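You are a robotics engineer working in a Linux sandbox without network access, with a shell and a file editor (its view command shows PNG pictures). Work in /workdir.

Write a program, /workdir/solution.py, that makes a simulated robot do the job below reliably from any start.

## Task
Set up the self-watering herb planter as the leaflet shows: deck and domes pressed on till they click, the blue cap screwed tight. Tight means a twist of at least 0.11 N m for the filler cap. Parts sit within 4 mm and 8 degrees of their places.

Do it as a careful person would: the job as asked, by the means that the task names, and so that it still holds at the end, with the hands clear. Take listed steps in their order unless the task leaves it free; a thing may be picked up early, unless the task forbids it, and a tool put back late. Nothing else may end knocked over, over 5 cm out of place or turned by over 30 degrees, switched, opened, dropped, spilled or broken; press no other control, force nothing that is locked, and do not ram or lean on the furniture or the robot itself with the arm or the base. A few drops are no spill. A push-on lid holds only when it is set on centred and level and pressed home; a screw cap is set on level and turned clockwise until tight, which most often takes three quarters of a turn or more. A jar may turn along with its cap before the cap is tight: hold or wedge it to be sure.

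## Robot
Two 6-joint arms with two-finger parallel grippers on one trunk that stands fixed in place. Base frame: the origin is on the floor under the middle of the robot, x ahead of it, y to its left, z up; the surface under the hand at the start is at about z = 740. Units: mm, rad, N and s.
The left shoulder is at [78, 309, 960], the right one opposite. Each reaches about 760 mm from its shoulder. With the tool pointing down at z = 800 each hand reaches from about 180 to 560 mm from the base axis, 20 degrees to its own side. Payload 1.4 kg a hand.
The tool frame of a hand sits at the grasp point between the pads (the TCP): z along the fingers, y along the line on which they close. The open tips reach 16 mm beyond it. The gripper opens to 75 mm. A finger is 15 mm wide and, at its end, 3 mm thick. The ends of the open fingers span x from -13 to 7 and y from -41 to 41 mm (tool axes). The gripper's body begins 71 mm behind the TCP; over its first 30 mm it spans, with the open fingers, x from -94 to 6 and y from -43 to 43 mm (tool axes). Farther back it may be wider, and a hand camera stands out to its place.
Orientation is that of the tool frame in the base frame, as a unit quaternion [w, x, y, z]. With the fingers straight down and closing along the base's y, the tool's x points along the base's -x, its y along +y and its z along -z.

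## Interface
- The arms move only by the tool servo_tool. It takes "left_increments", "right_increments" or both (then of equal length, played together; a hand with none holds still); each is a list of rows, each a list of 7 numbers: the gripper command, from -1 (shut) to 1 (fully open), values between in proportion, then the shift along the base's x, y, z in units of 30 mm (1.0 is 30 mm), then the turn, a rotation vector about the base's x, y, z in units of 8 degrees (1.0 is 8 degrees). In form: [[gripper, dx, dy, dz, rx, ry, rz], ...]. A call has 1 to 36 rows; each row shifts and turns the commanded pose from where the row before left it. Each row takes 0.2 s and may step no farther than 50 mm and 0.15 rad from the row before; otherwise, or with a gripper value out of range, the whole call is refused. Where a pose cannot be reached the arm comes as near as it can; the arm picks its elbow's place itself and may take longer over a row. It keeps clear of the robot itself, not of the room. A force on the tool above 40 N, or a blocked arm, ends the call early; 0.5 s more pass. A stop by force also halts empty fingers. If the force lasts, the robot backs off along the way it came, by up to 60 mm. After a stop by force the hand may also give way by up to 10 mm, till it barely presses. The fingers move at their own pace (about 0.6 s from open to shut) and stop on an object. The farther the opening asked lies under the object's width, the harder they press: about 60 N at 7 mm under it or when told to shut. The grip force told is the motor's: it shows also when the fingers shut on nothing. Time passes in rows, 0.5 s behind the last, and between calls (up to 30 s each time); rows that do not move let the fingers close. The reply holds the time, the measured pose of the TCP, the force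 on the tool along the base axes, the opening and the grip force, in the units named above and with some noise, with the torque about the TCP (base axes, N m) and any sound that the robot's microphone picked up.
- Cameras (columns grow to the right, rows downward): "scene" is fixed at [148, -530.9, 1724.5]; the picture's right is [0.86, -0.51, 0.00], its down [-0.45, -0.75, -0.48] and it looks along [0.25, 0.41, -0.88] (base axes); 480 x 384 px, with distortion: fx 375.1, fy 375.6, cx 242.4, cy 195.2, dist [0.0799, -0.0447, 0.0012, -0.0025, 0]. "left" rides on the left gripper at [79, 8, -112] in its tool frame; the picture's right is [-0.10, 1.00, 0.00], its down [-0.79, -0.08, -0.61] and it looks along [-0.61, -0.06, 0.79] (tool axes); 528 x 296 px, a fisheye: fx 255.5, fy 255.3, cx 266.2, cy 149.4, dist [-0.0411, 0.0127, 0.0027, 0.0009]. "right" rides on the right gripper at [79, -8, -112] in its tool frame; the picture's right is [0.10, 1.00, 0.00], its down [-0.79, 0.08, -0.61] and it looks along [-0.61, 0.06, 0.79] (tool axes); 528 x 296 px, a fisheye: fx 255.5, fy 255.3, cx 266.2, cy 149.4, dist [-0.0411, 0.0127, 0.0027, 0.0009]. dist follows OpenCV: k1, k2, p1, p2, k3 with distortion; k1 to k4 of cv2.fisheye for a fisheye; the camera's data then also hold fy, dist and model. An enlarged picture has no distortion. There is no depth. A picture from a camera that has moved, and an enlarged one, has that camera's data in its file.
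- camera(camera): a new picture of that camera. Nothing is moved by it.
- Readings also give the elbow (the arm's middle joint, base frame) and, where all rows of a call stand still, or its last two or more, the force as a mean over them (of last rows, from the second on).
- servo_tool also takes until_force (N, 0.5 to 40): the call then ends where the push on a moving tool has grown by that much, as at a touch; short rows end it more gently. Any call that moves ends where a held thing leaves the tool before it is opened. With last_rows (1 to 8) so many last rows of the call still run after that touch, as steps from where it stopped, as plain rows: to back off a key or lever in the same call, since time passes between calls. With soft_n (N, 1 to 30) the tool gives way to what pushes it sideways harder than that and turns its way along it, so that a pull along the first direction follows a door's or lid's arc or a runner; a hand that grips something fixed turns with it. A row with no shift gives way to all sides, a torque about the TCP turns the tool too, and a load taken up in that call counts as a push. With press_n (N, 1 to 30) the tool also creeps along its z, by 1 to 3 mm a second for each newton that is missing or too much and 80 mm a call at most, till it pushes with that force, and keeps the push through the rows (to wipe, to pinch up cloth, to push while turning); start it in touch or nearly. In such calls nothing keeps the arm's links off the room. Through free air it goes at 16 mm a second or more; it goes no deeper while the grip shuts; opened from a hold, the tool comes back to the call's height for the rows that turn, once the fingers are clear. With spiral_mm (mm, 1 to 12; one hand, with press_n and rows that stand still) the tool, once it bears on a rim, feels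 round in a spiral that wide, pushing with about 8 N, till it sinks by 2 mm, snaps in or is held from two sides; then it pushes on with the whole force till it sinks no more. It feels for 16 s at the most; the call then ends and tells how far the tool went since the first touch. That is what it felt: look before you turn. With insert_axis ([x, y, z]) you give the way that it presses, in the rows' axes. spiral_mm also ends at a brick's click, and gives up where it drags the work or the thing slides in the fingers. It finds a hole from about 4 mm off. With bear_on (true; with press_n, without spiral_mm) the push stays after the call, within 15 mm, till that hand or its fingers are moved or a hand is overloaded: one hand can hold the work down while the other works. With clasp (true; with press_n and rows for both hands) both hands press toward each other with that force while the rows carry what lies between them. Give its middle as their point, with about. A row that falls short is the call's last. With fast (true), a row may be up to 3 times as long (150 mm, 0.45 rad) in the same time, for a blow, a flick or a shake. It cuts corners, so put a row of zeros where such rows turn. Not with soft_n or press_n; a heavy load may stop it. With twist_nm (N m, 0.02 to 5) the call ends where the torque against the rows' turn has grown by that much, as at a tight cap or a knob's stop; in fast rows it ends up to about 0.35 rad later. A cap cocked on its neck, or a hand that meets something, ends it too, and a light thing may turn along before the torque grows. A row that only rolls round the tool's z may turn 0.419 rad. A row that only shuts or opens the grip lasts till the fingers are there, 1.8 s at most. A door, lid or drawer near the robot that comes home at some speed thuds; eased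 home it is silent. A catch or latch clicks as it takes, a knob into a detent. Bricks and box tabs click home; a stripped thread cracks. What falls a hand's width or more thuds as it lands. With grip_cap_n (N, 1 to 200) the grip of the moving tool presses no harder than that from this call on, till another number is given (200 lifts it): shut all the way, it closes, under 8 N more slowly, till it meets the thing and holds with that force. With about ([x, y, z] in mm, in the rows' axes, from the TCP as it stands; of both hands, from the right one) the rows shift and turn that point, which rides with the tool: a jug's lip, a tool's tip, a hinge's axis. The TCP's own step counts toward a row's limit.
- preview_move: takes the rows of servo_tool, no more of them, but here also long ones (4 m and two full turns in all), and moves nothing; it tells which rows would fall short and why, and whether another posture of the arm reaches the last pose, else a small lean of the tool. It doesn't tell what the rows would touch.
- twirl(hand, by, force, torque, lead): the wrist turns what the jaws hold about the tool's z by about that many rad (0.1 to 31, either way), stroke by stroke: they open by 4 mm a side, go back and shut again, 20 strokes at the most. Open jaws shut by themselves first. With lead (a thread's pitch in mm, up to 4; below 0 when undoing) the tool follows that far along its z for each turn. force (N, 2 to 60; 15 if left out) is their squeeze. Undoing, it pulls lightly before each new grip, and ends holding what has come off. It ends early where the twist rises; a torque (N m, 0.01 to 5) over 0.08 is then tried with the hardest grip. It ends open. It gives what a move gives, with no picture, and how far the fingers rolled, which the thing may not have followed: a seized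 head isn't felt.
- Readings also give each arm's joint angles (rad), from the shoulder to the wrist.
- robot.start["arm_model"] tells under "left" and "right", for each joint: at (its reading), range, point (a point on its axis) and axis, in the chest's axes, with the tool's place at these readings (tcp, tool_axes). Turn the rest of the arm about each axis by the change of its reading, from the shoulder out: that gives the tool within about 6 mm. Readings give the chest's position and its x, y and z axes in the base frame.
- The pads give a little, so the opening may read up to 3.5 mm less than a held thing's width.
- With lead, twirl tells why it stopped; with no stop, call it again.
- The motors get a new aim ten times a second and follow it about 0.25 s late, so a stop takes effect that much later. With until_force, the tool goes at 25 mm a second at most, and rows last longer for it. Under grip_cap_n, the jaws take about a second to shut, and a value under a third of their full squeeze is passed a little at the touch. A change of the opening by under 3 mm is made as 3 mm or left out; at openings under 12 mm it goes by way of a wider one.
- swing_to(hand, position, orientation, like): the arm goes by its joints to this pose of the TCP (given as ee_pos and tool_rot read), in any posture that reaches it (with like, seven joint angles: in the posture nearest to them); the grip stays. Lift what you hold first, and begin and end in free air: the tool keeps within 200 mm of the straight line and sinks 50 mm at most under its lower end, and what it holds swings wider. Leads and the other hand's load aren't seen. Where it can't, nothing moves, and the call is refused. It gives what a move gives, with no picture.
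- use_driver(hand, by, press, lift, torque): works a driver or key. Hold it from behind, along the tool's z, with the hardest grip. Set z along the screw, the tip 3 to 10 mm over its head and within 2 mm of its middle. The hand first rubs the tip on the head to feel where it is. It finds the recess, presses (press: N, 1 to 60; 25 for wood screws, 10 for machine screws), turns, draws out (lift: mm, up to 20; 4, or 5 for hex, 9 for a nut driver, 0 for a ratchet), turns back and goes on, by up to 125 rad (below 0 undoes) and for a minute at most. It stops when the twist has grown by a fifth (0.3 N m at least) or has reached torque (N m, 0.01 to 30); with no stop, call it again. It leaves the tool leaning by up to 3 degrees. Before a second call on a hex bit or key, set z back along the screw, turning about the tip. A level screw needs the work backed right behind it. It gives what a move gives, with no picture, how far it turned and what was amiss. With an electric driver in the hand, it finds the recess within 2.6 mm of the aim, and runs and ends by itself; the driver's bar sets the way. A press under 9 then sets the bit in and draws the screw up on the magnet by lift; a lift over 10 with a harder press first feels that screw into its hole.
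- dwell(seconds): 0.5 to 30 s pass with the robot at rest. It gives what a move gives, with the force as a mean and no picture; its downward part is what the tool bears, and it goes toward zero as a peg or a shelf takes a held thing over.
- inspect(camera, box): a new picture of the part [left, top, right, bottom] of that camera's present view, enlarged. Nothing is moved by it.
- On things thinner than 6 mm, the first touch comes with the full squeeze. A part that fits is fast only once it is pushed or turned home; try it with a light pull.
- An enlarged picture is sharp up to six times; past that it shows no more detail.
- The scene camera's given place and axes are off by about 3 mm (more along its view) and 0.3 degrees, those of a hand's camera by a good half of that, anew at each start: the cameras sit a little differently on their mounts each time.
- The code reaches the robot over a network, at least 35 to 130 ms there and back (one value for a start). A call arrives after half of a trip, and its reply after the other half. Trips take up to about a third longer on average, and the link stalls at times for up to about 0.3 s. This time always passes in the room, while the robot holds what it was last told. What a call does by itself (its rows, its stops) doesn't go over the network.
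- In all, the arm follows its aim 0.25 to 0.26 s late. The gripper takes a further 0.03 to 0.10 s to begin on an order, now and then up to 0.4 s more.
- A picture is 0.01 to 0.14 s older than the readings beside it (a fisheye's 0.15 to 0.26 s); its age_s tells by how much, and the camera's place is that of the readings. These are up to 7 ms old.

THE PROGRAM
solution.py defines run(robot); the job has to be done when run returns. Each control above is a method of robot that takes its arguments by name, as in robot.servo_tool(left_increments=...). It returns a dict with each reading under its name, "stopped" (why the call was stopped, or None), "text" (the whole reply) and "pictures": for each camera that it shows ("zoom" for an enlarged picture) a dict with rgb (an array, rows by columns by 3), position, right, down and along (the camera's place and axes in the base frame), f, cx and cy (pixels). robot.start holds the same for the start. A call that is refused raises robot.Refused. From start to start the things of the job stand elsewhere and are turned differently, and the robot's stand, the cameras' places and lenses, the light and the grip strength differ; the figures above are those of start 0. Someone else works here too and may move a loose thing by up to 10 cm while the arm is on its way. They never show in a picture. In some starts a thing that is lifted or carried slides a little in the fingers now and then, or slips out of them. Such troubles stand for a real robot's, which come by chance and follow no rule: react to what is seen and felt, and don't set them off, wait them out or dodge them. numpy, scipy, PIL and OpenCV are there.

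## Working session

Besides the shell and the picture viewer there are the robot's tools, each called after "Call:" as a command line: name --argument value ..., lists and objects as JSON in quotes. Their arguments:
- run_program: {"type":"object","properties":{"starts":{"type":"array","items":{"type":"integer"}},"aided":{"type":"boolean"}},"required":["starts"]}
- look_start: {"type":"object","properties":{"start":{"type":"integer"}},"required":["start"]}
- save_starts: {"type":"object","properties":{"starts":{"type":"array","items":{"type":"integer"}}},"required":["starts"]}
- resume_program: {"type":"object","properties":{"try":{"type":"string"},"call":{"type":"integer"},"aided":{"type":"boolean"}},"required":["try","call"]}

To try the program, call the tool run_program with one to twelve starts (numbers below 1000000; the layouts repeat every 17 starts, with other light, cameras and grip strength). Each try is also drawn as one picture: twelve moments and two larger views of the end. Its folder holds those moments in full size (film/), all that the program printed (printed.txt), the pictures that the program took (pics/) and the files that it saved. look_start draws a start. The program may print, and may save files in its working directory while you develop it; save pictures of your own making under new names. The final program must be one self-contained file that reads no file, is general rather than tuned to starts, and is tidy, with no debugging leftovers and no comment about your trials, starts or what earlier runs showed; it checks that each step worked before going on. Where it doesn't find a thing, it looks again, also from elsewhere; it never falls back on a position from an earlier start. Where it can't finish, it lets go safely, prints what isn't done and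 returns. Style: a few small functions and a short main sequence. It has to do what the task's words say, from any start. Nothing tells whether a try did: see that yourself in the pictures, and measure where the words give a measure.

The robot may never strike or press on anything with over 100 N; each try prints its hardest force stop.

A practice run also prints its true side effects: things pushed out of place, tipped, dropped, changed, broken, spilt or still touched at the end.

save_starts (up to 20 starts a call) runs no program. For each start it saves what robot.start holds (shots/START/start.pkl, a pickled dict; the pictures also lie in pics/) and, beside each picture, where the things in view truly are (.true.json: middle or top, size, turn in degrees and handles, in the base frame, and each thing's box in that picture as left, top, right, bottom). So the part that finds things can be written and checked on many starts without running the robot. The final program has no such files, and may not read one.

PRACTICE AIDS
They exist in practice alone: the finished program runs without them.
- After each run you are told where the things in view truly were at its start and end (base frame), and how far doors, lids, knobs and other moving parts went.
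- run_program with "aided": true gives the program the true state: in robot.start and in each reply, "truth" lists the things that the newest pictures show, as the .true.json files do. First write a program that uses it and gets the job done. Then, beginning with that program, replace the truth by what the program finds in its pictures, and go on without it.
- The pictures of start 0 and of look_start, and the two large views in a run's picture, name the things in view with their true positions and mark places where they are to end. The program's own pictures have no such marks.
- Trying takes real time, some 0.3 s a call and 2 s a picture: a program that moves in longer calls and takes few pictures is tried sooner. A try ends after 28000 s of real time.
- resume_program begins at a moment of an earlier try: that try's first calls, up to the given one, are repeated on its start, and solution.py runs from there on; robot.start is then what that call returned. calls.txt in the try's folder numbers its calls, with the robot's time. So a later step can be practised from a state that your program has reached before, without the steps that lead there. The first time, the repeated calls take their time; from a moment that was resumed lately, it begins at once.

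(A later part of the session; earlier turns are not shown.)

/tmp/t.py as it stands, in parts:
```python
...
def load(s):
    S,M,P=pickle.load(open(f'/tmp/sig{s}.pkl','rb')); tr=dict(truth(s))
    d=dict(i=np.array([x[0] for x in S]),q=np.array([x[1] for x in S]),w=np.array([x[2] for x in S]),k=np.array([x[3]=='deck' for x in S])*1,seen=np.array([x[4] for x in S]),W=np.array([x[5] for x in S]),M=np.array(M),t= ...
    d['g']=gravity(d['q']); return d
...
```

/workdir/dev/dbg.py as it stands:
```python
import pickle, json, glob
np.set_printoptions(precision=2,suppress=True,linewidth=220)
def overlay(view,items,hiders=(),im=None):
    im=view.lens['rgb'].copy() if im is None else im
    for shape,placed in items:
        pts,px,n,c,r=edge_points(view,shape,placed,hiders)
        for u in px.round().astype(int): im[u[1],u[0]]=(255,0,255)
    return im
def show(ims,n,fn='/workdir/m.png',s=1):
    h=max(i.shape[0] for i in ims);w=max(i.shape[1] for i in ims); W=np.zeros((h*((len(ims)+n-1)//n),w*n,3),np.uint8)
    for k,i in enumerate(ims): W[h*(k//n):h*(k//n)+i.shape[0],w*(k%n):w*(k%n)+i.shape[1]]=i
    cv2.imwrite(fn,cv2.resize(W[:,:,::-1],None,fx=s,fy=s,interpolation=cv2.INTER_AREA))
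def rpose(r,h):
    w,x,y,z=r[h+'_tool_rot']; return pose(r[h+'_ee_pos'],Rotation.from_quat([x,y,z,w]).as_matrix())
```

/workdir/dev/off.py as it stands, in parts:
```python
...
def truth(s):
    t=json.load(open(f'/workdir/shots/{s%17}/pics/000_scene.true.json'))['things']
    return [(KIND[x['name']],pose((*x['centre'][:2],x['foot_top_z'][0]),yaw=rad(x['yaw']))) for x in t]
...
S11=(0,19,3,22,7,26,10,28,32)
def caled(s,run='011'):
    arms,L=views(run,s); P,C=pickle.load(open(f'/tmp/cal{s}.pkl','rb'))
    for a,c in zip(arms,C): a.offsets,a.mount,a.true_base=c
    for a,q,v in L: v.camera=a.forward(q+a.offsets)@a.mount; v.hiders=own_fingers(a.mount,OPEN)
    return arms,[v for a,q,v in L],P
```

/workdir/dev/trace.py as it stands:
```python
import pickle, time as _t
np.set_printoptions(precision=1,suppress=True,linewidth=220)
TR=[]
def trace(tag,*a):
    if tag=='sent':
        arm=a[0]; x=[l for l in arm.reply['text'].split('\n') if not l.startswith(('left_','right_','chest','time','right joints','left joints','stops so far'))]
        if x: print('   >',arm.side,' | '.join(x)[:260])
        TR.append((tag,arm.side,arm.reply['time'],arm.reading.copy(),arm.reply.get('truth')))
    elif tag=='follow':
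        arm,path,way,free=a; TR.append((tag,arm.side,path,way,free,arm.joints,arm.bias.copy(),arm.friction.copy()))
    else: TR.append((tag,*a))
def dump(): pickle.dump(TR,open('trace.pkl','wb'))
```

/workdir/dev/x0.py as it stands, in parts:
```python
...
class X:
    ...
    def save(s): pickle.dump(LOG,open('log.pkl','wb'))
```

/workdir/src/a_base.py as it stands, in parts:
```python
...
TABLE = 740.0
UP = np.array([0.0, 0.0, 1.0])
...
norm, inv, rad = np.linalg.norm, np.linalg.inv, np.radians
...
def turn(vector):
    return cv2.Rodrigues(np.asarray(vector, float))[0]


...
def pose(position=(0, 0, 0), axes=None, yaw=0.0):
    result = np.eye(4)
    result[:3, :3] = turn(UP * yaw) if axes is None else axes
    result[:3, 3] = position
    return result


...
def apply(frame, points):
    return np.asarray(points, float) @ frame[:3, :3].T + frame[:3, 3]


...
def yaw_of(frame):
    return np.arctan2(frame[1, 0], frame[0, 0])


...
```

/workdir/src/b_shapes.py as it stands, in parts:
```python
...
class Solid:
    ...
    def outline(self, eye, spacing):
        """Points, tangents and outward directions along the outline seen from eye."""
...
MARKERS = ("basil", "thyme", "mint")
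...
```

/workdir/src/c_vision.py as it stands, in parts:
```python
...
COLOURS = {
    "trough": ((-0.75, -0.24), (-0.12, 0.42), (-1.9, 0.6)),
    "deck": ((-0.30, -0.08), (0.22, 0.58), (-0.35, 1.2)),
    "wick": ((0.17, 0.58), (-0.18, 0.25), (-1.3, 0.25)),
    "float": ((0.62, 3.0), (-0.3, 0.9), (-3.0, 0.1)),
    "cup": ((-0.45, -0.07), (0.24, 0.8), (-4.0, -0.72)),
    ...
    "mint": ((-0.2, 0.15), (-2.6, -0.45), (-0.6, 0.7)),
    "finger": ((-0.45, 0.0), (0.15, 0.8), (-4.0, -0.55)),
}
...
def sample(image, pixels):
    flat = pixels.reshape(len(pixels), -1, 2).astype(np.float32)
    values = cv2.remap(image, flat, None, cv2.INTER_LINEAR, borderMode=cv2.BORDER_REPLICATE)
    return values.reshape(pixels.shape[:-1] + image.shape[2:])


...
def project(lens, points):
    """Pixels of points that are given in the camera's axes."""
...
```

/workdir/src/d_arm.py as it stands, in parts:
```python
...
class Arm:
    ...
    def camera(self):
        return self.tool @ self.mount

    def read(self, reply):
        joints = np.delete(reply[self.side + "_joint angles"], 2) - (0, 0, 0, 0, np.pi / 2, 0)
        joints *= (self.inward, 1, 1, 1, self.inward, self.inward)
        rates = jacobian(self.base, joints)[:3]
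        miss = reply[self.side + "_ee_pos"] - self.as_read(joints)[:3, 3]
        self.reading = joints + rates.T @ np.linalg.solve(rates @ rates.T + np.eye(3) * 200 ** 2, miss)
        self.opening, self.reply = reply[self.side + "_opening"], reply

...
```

View /workdir/m.png

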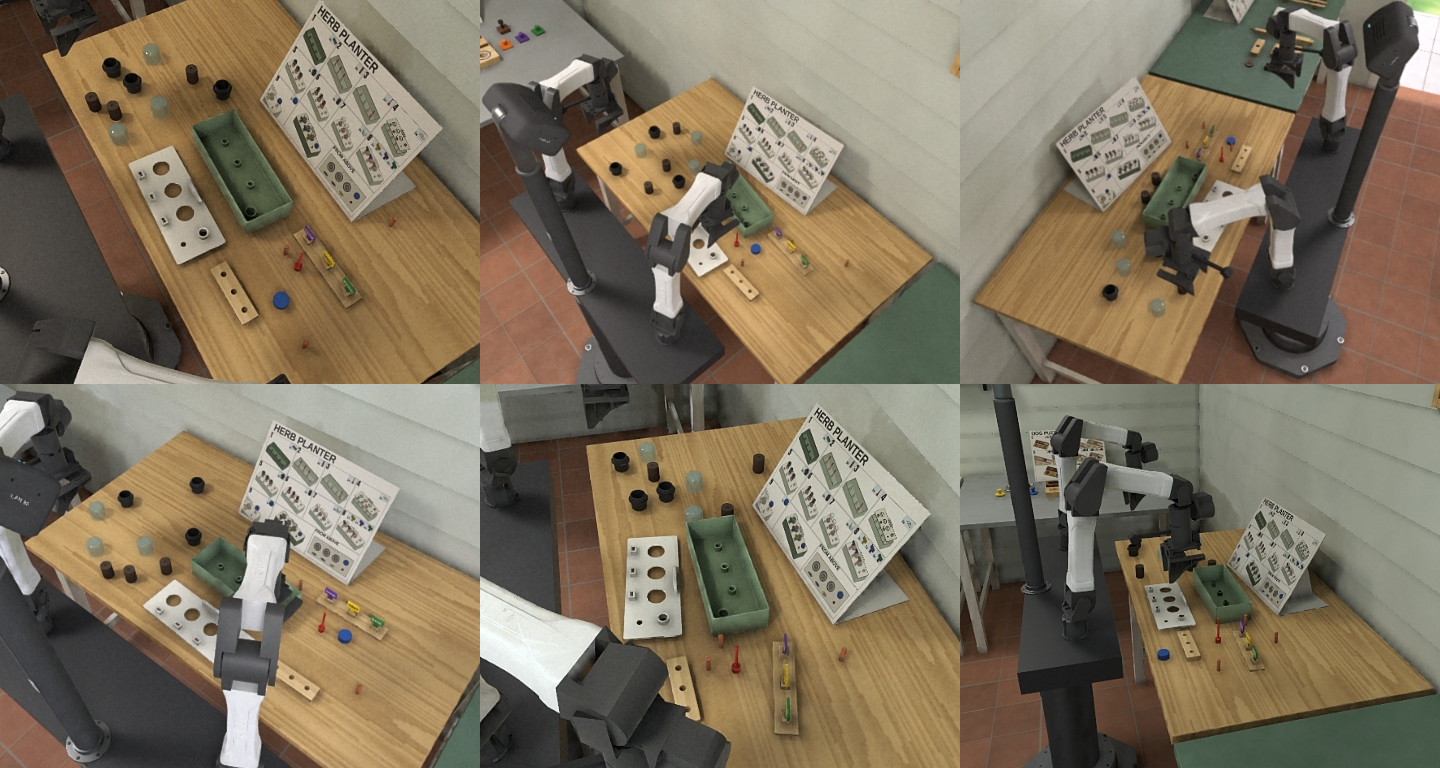

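```bash
cd /workdir; python - <<'E'
s=open('src/c_vision.py').read()
s=s.replace('''    "finger": ((-0.45''','''    "wood": ((-0.09, 0.12), (-0.25, 0.14), (-1.1, 0.6)),
    "finger": ((-0.45''')
s=s.replace('''    flat = pixels.reshape(len(pixels), -1, 2).astype(np.float32)
    values = cv2.remap(image, flat, None, cv2.INTER_LINEAR, borderMode=cv2.BORDER_REPLICATE)
    return values.reshape(pixels.shape[:-1] + image.shape[2:])
''','''    flat = pixels.reshape(-1, 2).astype(np.float32)
    rows = np.resize(flat, (len(flat) // 256 + 1, 256, 2))
    values = cv2.remap(image, rows, None, cv2.INTER_LINEAR, borderMode=cv2.BORDER_REPLICATE)
    return values.reshape(-1, *image.shape[2:])[:len(flat)].reshape(pixels.shape[:-1] + image.shape[2:])
''')
open('src/c_vision.py','w').write(s)
E
cat > src/f_parts.py <<'E'


CELL = 4.0
GRID = np.stack(np.meshgrid(np.arange(180, 880, CELL), np.arange(-560, 760, CELL), indexing="ij"), -1)
RACK_Z = 8.0
# What stands out of each part: from height, to height, least and greatest radius.
BULK = {"wick": (0, 40, 5, 5), "float": (0, 17, 9, 9), "cup": (0, 43, 19, 25), "pellet": (0, 47, 16, 16),
        "dome": (0, 43, 23, 24), "cap": (0, 15, 16, 16), **{name: (32, 52, 4, 18) for name in MARKERS}}


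def at_height(places, height):
    return np.concatenate([places, np.full(places.shape[:-1] + (1,), TABLE + height)], -1)


def seen_at(view, image, points):
    """A mask's values at points in the room; nothing where they are out of sight."""
    local = apply(inv(view.camera), points)
    pixels = project(view.lens, local)
    inside = (local[..., 2] > 10) & (pixels > 0).all(-1) & (pixels < view.size - 1).all(-1)
    return sample(image * view.clear, pixels) * inside


def clear_of(view, hiders):
    """Which pixels are not covered by the hiders."""
    clear = np.ones(view.rgb.shape[:2], np.float32)
    for solid, frame in hiders:
        points = apply(frame, solid.outline(inv(frame)[:3, 3], 6.0)[0])
        if (points[:, 2] > 1).sum() > 2:
            pixels = np.clip(project(view.lens, points[points[:, 2] > 1]), -3000, 3000)
            cv2.fillConvexPoly(clear, cv2.convexHull(pixels.astype(np.int32)), 0)
    return clear


def evidence(view, kind, floor=0.0):
    """For each cell of the table how much the view speaks for or against a part that stands there."""
    low, high, least, most = np.add(BULK[kind], (floor, floor, 0, 0))
    middles, mask = at_height(GRID, (low + high) / 2), view.mask(kind)
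    distance = norm(middles - view.camera[:3, 3], axis=-1)
    score = -seen_at(view, cv2.erode(view.mask("wood"), np.ones((5, 5))), middles)
    hit = seen_at(view, mask, middles) > 0.3
    away = (middles[hit] - view.camera[:3, 3]) * (1, 1, 0)
    away /= norm(away, axis=1)[:, None] + 1e-9
    ways = np.stack([away, -away, np.cross(away, UP), np.cross(UP, away)])
    rises = np.array([1, -1, 0, 0])[:, None, None] * UP * (high - low) / 2
    inner = seen_at(view, mask, middles[hit] + 0.65 * (rises + least * ways)).mean(0)
    around = middles[hit] + 1.1 * rises + (most + 2 + 3 * distance[hit, None] / view.lens["f"]) * ways
    score[hit] = (inner * (1 - seen_at(view, mask, around).mean(0))) ** 2 * (0.3 + 0.7 * seen_at(view, view.mask("wood"), around).max(0))
    return score * np.minimum(350 / distance, 1) ** 2


def peaks(score, apart, least=0.15):
    """The best cells of a score, each with its score, that lie apart."""
    score, found = cv2.GaussianBlur(score.astype(np.float32), (0, 0), 0.7), []
    while score.max() > least and len(found) < 8:
        place = GRID[np.unravel_index(score.argmax(), score.shape)]
        found.append((place, score.max()))
        score[norm(GRID - place, axis=-1) < apart] = 0
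    return found


def find_leaflet(views):
    """The pose of the middle of the leaflet's lower edge; its y axis points to the back."""
    points = at_height(GRID, 4)
    white = sum(seen_at(view, view.mask("deck"), points) for view in views)
    wood = sum(seen_at(view, view.mask("wood"), points) for view in views)
    paper = ((white - 3 * wood) / (white + 3 * wood + 0.5)).astype(np.float32)
    offsets = CELL * np.moveaxis(np.mgrid[-62:63, -62:63], 0, -1)
    found = []
    for yaw in rad(np.arange(-125, -54, 2.5)):
        x, y = np.moveaxis(offsets @ turn(UP * yaw)[:2, :2], -1, 0)
        pattern = 2.0 * ((np.abs(x) < 210) & (y > 0) & (y < 20)) - ((np.abs(x) < 235) & (np.abs(y) < 20))
        score = cv2.filter2D(paper, -1, pattern / np.abs(pattern).sum(), borderType=cv2.BORDER_CONSTANT)
        found.append((score.max(), yaw, *GRID[np.unravel_index(score.argmax(), score.shape)]))
    score, yaw, x, y = max(found)
    trace("leaflet", score)  # DEV
    return pose((x, y, TABLE), yaw=yaw)
E
cat > /tmp/d.py <<'E'
exec(open('/workdir/dev/off.py').read())
import time
np.set_printoptions(precision=1)
for s in map(int,sys.argv[1:]):
    t0=time.time(); arms,V,P=caled(s); tr=truth(s)
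    for v in V: v.clear=clear_of(v,v.hiders)
    fix=dict(tr)['trough']@inv(P['trough'])
    Lf=find_leaflet(V); o=f'{s} leaflet {TR[-1][1]:.2f} {Lf[:2,3]} {np.degrees(yaw_of(Lf)):.0f}\n'
    for k in BULK:
        pk=peaks(sum(evidence(v,k) for v in V),2*BULK[k][3]+10); T=[p[:2,3] for n,p in tr if n==k]
        o+=f' {k}:'
        for p,sc in pk[:5 if k in('wick','cup','pellet','dome') else 2]:
            d=min([norm(apply(fix,[*p,740])[:2]-t) for t in T],default=99); o+=f' {sc:.1f}'+(f'({d:.0f})' if d<25 else f'[{p[0]:.0f},{p[1]:.0f}]')
        miss=[t for t in T if min([norm(apply(fix,[*p,740])[:2]-t) for p,_ in pk],default=99)>25]
        if miss: o+=f' MISS{miss}'
    print(o,round(time.time()-t0))
E
export OMP_NUM_THREADS=1; python /tmp/d.py 0 19 3 22 7 >/tmp/o1 & python /tmp/d.py 26 10 28 32; wait; cat /tmp/o1
```

```text
26 leaflet 0.82 [ 688. -136.] -90
 wick: 2.5(2) 1.1(1) 1.0(5) 0.2[416,-204] 0.2(16) float: 3.4(2) cup: 4.2(7) 3.8(5) 3.4(3) 0.7[232,-52] 0.5[220,40] pellet: 5.0(3) 3.2(1) 1.6(3) 0.7[552,568] 0.6[408,568] dome: 4.1(2) 3.5[316,296] 3.1[372,64] 3.1[424,476] 2.9[388,0] cap: 2.7[632,-404] basil: 0.3(9) thyme: 4.4(4) mint: 3.8(1) 5
10 leaflet 0.84 [696. -16.] -102
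 wick: 2.3(2) 2.1(2) 1.8(2) 0.3[428,-200] 0.2[220,-176] float: 2.9(1) cup: 4.1(2) 3.1(4) 1.4(5) 0.6[232,48] 0.5[224,-44] pellet: 1.4(2) 1.1(7) 0.6[224,-52] 0.5[456,668] 0.5[220,252] dome: 5.9(1) 3.8[568,376] 2.8[320,64] 2.8[476,-92] 2.8[408,472] cap: 2.7[428,-308] basil: 0.3(1) thyme: 5.8(6) mint: 6.5(6) 4
28 leaflet 0.84 [716.  24.] -95
 wick: 2.9(4) 2.3(3) 1.2(2) 0.3[528,-204] 0.2[224,-172] float: 2.4(2) cup: 4.2(6) 2.0(14) 1.8(13) 0.8[224,56] 0.5[504,680] pellet: 3.8(2) 2.8(6) 1.0(5) 0.5[224,-36] 0.5[400,680] dome: 4.1(1) 2.9[376,56] 2.6[372,-68] 2.4[464,572] 2.3[384,128] cap: 5.1[548,-264] basil: 0.9(8) thyme: 5.3(3) mint: 4.9(7) 4
32 leaflet 0.77 [ 676. -160.] -88
 wick: 1.3(2) 1.3(5) 1.2(4) 0.2[428,-296] 0.2[220,-196] float: 1.9(2) cup: 7.2(6) 4.2(4) 2.3(8) 0.4[460,148] 0.3[208,-56] pellet: 6.0(5) 5.2(1) 2.0(5) 0.7[536,576] 0.6[396,572] dome: 5.0[576,388] 3.6(4) 2.5[436,448] 2.5[364,-4] 2.4[560,12] cap: 2.0[600,-212] basil: 0.6(4) thyme: 4.3(4) mint: 4.7(5) 4
0 leaflet 0.81 [680.  -4.] -95
 wick: 2.4(3) 2.1(3) 0.8(1) 0.5[592,-244] 0.3[232,-72] float: 1.3(5) cup: 3.8(3) 2.6(7) 2.3(7) 0.5[228,44] 0.3[224,-44] pellet: 5.3(2) 4.2(4) 4.0(1) 0.7[228,84] 0.6[228,196] dome: 3.2[676,456] 3.1[516,436] 3.0[384,52] 2.7[384,-76] 2.6(3) cap: 2.4[696,-308] basil: 0.4(17) thyme: 5.1(1) mint: 6.4(4) 5
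19 leaflet 0.83 [704. 204.] -80
 wick: 2.4(5) 1.8(2) 1.2(6) 0.4[228,-36] 0.2[232,20] float: 3.9(3) cup: 2.5(5) 1.6(7) 1.1(11) 0.7[228,52] 0.4[232,-56] pellet: 2.8(6) 2.7(1) 1.5(6) 0.9[220,184] 0.8[220,140] dome: 4.1[412,376] 2.8[396,544] 2.6[496,4] 2.5[384,120] 2.2[612,28] MISS[array([304., 515.])] cap: 2.9[404,-240] basil: 0.5(8) thyme: 7.3(1) mint: 7.8(1) 4
3 leaflet 0.81 [644. -60.] -85
 wick: 2.8(2) 2.6(2) 2.2(1) 0.2[432,-244] float: 2.5(1) cup: 4.6(3) 4.6(3) 3.7(5) 0.9[228,-56] 0.5[220,40] pellet: 1.2(6) 1.1(9) 0.7(4) 0.6[228,-8] 0.6[400,676] dome: 5.5(1) 3.0[448,488] 2.8[388,376] 2.6[396,44] 2.3[468,-108] cap: 2.4[368,-364] basil: 0.7(7) thyme: 5.6(5) mint: 7.4(5) 4
22 leaflet 0.80 [704. -12.] -85
 wick: 4.6(1) 3.0(1) 0.9(6) 0.2[448,-152] float: 3.3(3) cup: 6.5(2) 2.6(2) 1.1(7) 0.9[228,48] 0.4[228,-56] pellet: 4.3(2) 4.1(2) 2.3(2) 0.7[224,4] 0.6[228,84] dome: 6.5(3) 5.1[652,332] 3.8[440,420] 2.6[540,116] 2.6[504,-140] cap: 5.1[484,-208] basil: 1.0(3) thyme: 4.5(2) mint: 7.5(2) 4
7 leaflet 0.81 [696.  48.] -85
 wick: 1.5(2) 1.2(2) 0.8(5) 0.2[504,-196] float: 2.4(5) cup: 6.0(0) 3.2(1) 1.7(4) 0.8[240,52] 0.5[232,-40] pellet: 3.8(1) 2.2(2) 1.5(7) 0.6[232,76] 0.6[236,-20] dome: 7.1(1) 5.1[520,304] 2.9[408,-20] 2.6[536,136] 2.6[556,436] cap: 4.3[548,-244] basil: 0.9(4) thyme: 4.4(2) mint: 4.3(1) 4
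```

```bash
cd /workdir; cat > /tmp/d2.py <<'E'
exec(open('/workdir/dev/off.py').read())
np.set_printoptions(precision=2)
A={}
for s in S11:
    arms,V,P=caled(s); tr=truth(s)
    for v in V: v.clear=clear_of(v,v.hiders)
    for k in ('basil','thyme','mint','pellet','cup','wick','dome','float'):
        T=[p[:2,3] for n,p in tr if n==k]; fix=dict(tr)['trough']@inv(P['trough'])
        for p,sc in peaks(sum(evidence(v,k) for v in V),2*BULK[k][3]+10):
            if min([norm(apply(fix,[*p,740])[:2]-t) for t in T],default=99)>20: continue
            pts=at_height(p+np.array([[0,0],[3,0],[0,3],[-3,0],[0,-3]])*(k!='wick'),np.mean(BULK[k][:2]))
            for v in V:
                if norm(pts[0]-v.camera[:3,3])<400 and seen_at(v,np.ones_like(v.clear),pts).min()>.9:
                    A.setdefault(k,[]).append(sample(v.tones-v.wood,project(v.lens,apply(inv(v.camera),pts))))
for k,a in A.items(): a=np.vstack(a); print(k,len(a),*np.percentile(a,[5,20,50,80,95],axis=0).T,COLOURS[k])
E
OMP_NUM_THREADS=1 python /tmp/d2.py
```

```text
basil 150 [-0.77 -0.68 -0.54 -0.43 -0.36] [-0.28 -0.22 -0.1   0.07  0.14] [-0.49 -0.3  -0.17  0.    0.17] ((-1.8, -0.55), (-0.6, 0.25), (-1.4, 0.3))
thyme 245 [-0.04  0.    0.05  0.11  0.2 ] [0.57 0.69 0.75 0.87 1.03] [-0.86 -0.64 -0.39 -0.2  -0.05] ((-0.05, 0.7), (0.68, 1.9), (-2.0, 0.0))
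mint 190 [-0.06 -0.04 -0.01  0.01  0.02] [-1.27 -1.17 -1.06 -0.89 -0.65] [-0.45 -0.3  -0.1   0.05  0.18] ((-0.2, 0.15), (-2.6, -0.45), (-0.6, 0.7))
pellet 395 [-0.36 -0.04 -0.02  0.03  0.06] [0.13 0.19 0.26 0.29 0.33] [-1.65 -1.28 -1.02 -0.79  0.01] ((-0.07, 0.28), (0.1, 0.45), (-2.4, -0.55))
cup 335 [-0.29 -0.24 -0.21 -0.17 -0.11] [0.26 0.34 0.4  0.45 0.5 ] [-3.12 -2.79 -1.61 -1.19 -1.05] ((-0.45, -0.07), (0.24, 0.8), (-4.0, -0.72))
wick 525 [-0.25  0.23  0.28  0.32  0.34] [-0.1  -0.04 -0.    0.1   0.18] [-1.07 -0.82 -0.63 -0.5  -0.4 ] ((0.17, 0.58), (-0.18, 0.25), (-1.3, 0.25))
dome 135 [-0.33 -0.31 -0.27 -0.22 -0.2 ] [0.25 0.27 0.32 0.36 0.41] [-0.19 -0.05  0.05  0.08  0.23] ((-0.42, -0.06), (0.08, 0.6), (-0.5, 0.45))
float 260 [0.73 0.83 0.94 1.03 1.09] [0.01 0.13 0.19 0.24 0.32] [-1.64 -1.36 -1.18 -1.03 -0.87] ((0.62, 3.0), (-0.3, 0.9), (-3.0, 0.1))
```

```bash
cd /workdir; python - <<'E'
import json,glob
for f in('015_right','016_zoom','020_right','021_zoom'): print(json.load(open(f'runs/006_start1/pics/{f}.json')))
from PIL import Image
fs=sorted(glob.glob('runs/006_start1/pics/*_zoom.png'))[12:]
ims=[Image.open(f).convert('RGB').rotate(180).resize((260,260)) for f in fs]
ims.append(Image.open('shots/10/pics/000_scene.png').convert('RGB').crop((170,210,290,330)).resize((260,260),Image.BICUBIC))
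ims.append(Image.open('shots/0/pics/000_scene.png').convert('RGB').crop((230,254,360,384)).resize((260,260),Image.BICUBIC))
n=6;W=Image.new('RGB',(260*n,260*((len(ims)+n-1)//n)))
for k,i in enumerate(ims): W.paste(i,(260*(k%n),260*(k//n)))
W.save('m.png'); print(len(ims))
E
grep -h -i -m3 "sound\|heard" runs/*/printed.txt | head -3
```

```text
{'position': [288.2, -391.1, 935.3], 'right': [-0.0967, 0.9942, -0.0485], 'down': [0.5215, 0.0922, 0.8483], 'along': [0.8478, 0.0567, -0.5273], 'f': 255.5, 'cx': 266.2, 'cy': 149.4, 'fy': 255.3, 'dist': [-0.0411, 0.0127, 0.0027, 0.0009], 'model': 'fisheye', 'age_s': 0.18}
{'position': [288.2, -391.1, 935.3], 'right': [-0.0967, 0.9942, -0.0485], 'down': [0.5215, 0.0922, 0.8483], 'along': [0.8478, 0.0567, -0.5273], 'f': 1047.9, 'cx': 272.3, 'cy': 624.4, 'age_s': 0.204}
{'position': [275.4, -297.1, 853.9], 'right': [-0.0943, 0.9951, -0.0322], 'down': [0.3765, 0.0656, 0.9241], 'along': [0.9216, 0.075, -0.3809], 'f': 255.5, 'cx': 266.2, 'cy': 149.4, 'fy': 255.3, 'dist': [-0.0411, 0.0127, 0.0027, 0.0009], 'model': 'fisheye', 'age_s': 0.206}
{'position': [275.4, -297.1, 853.9], 'right': [-0.0943, 0.9951, -0.0322], 'down': [0.3765, 0.0656, 0.9241], 'along': [0.9216, 0.075, -0.3809], 'f': 760.4, 'cx': 279.6, 'cy': 507.3, 'age_s': 0.187}
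25
```

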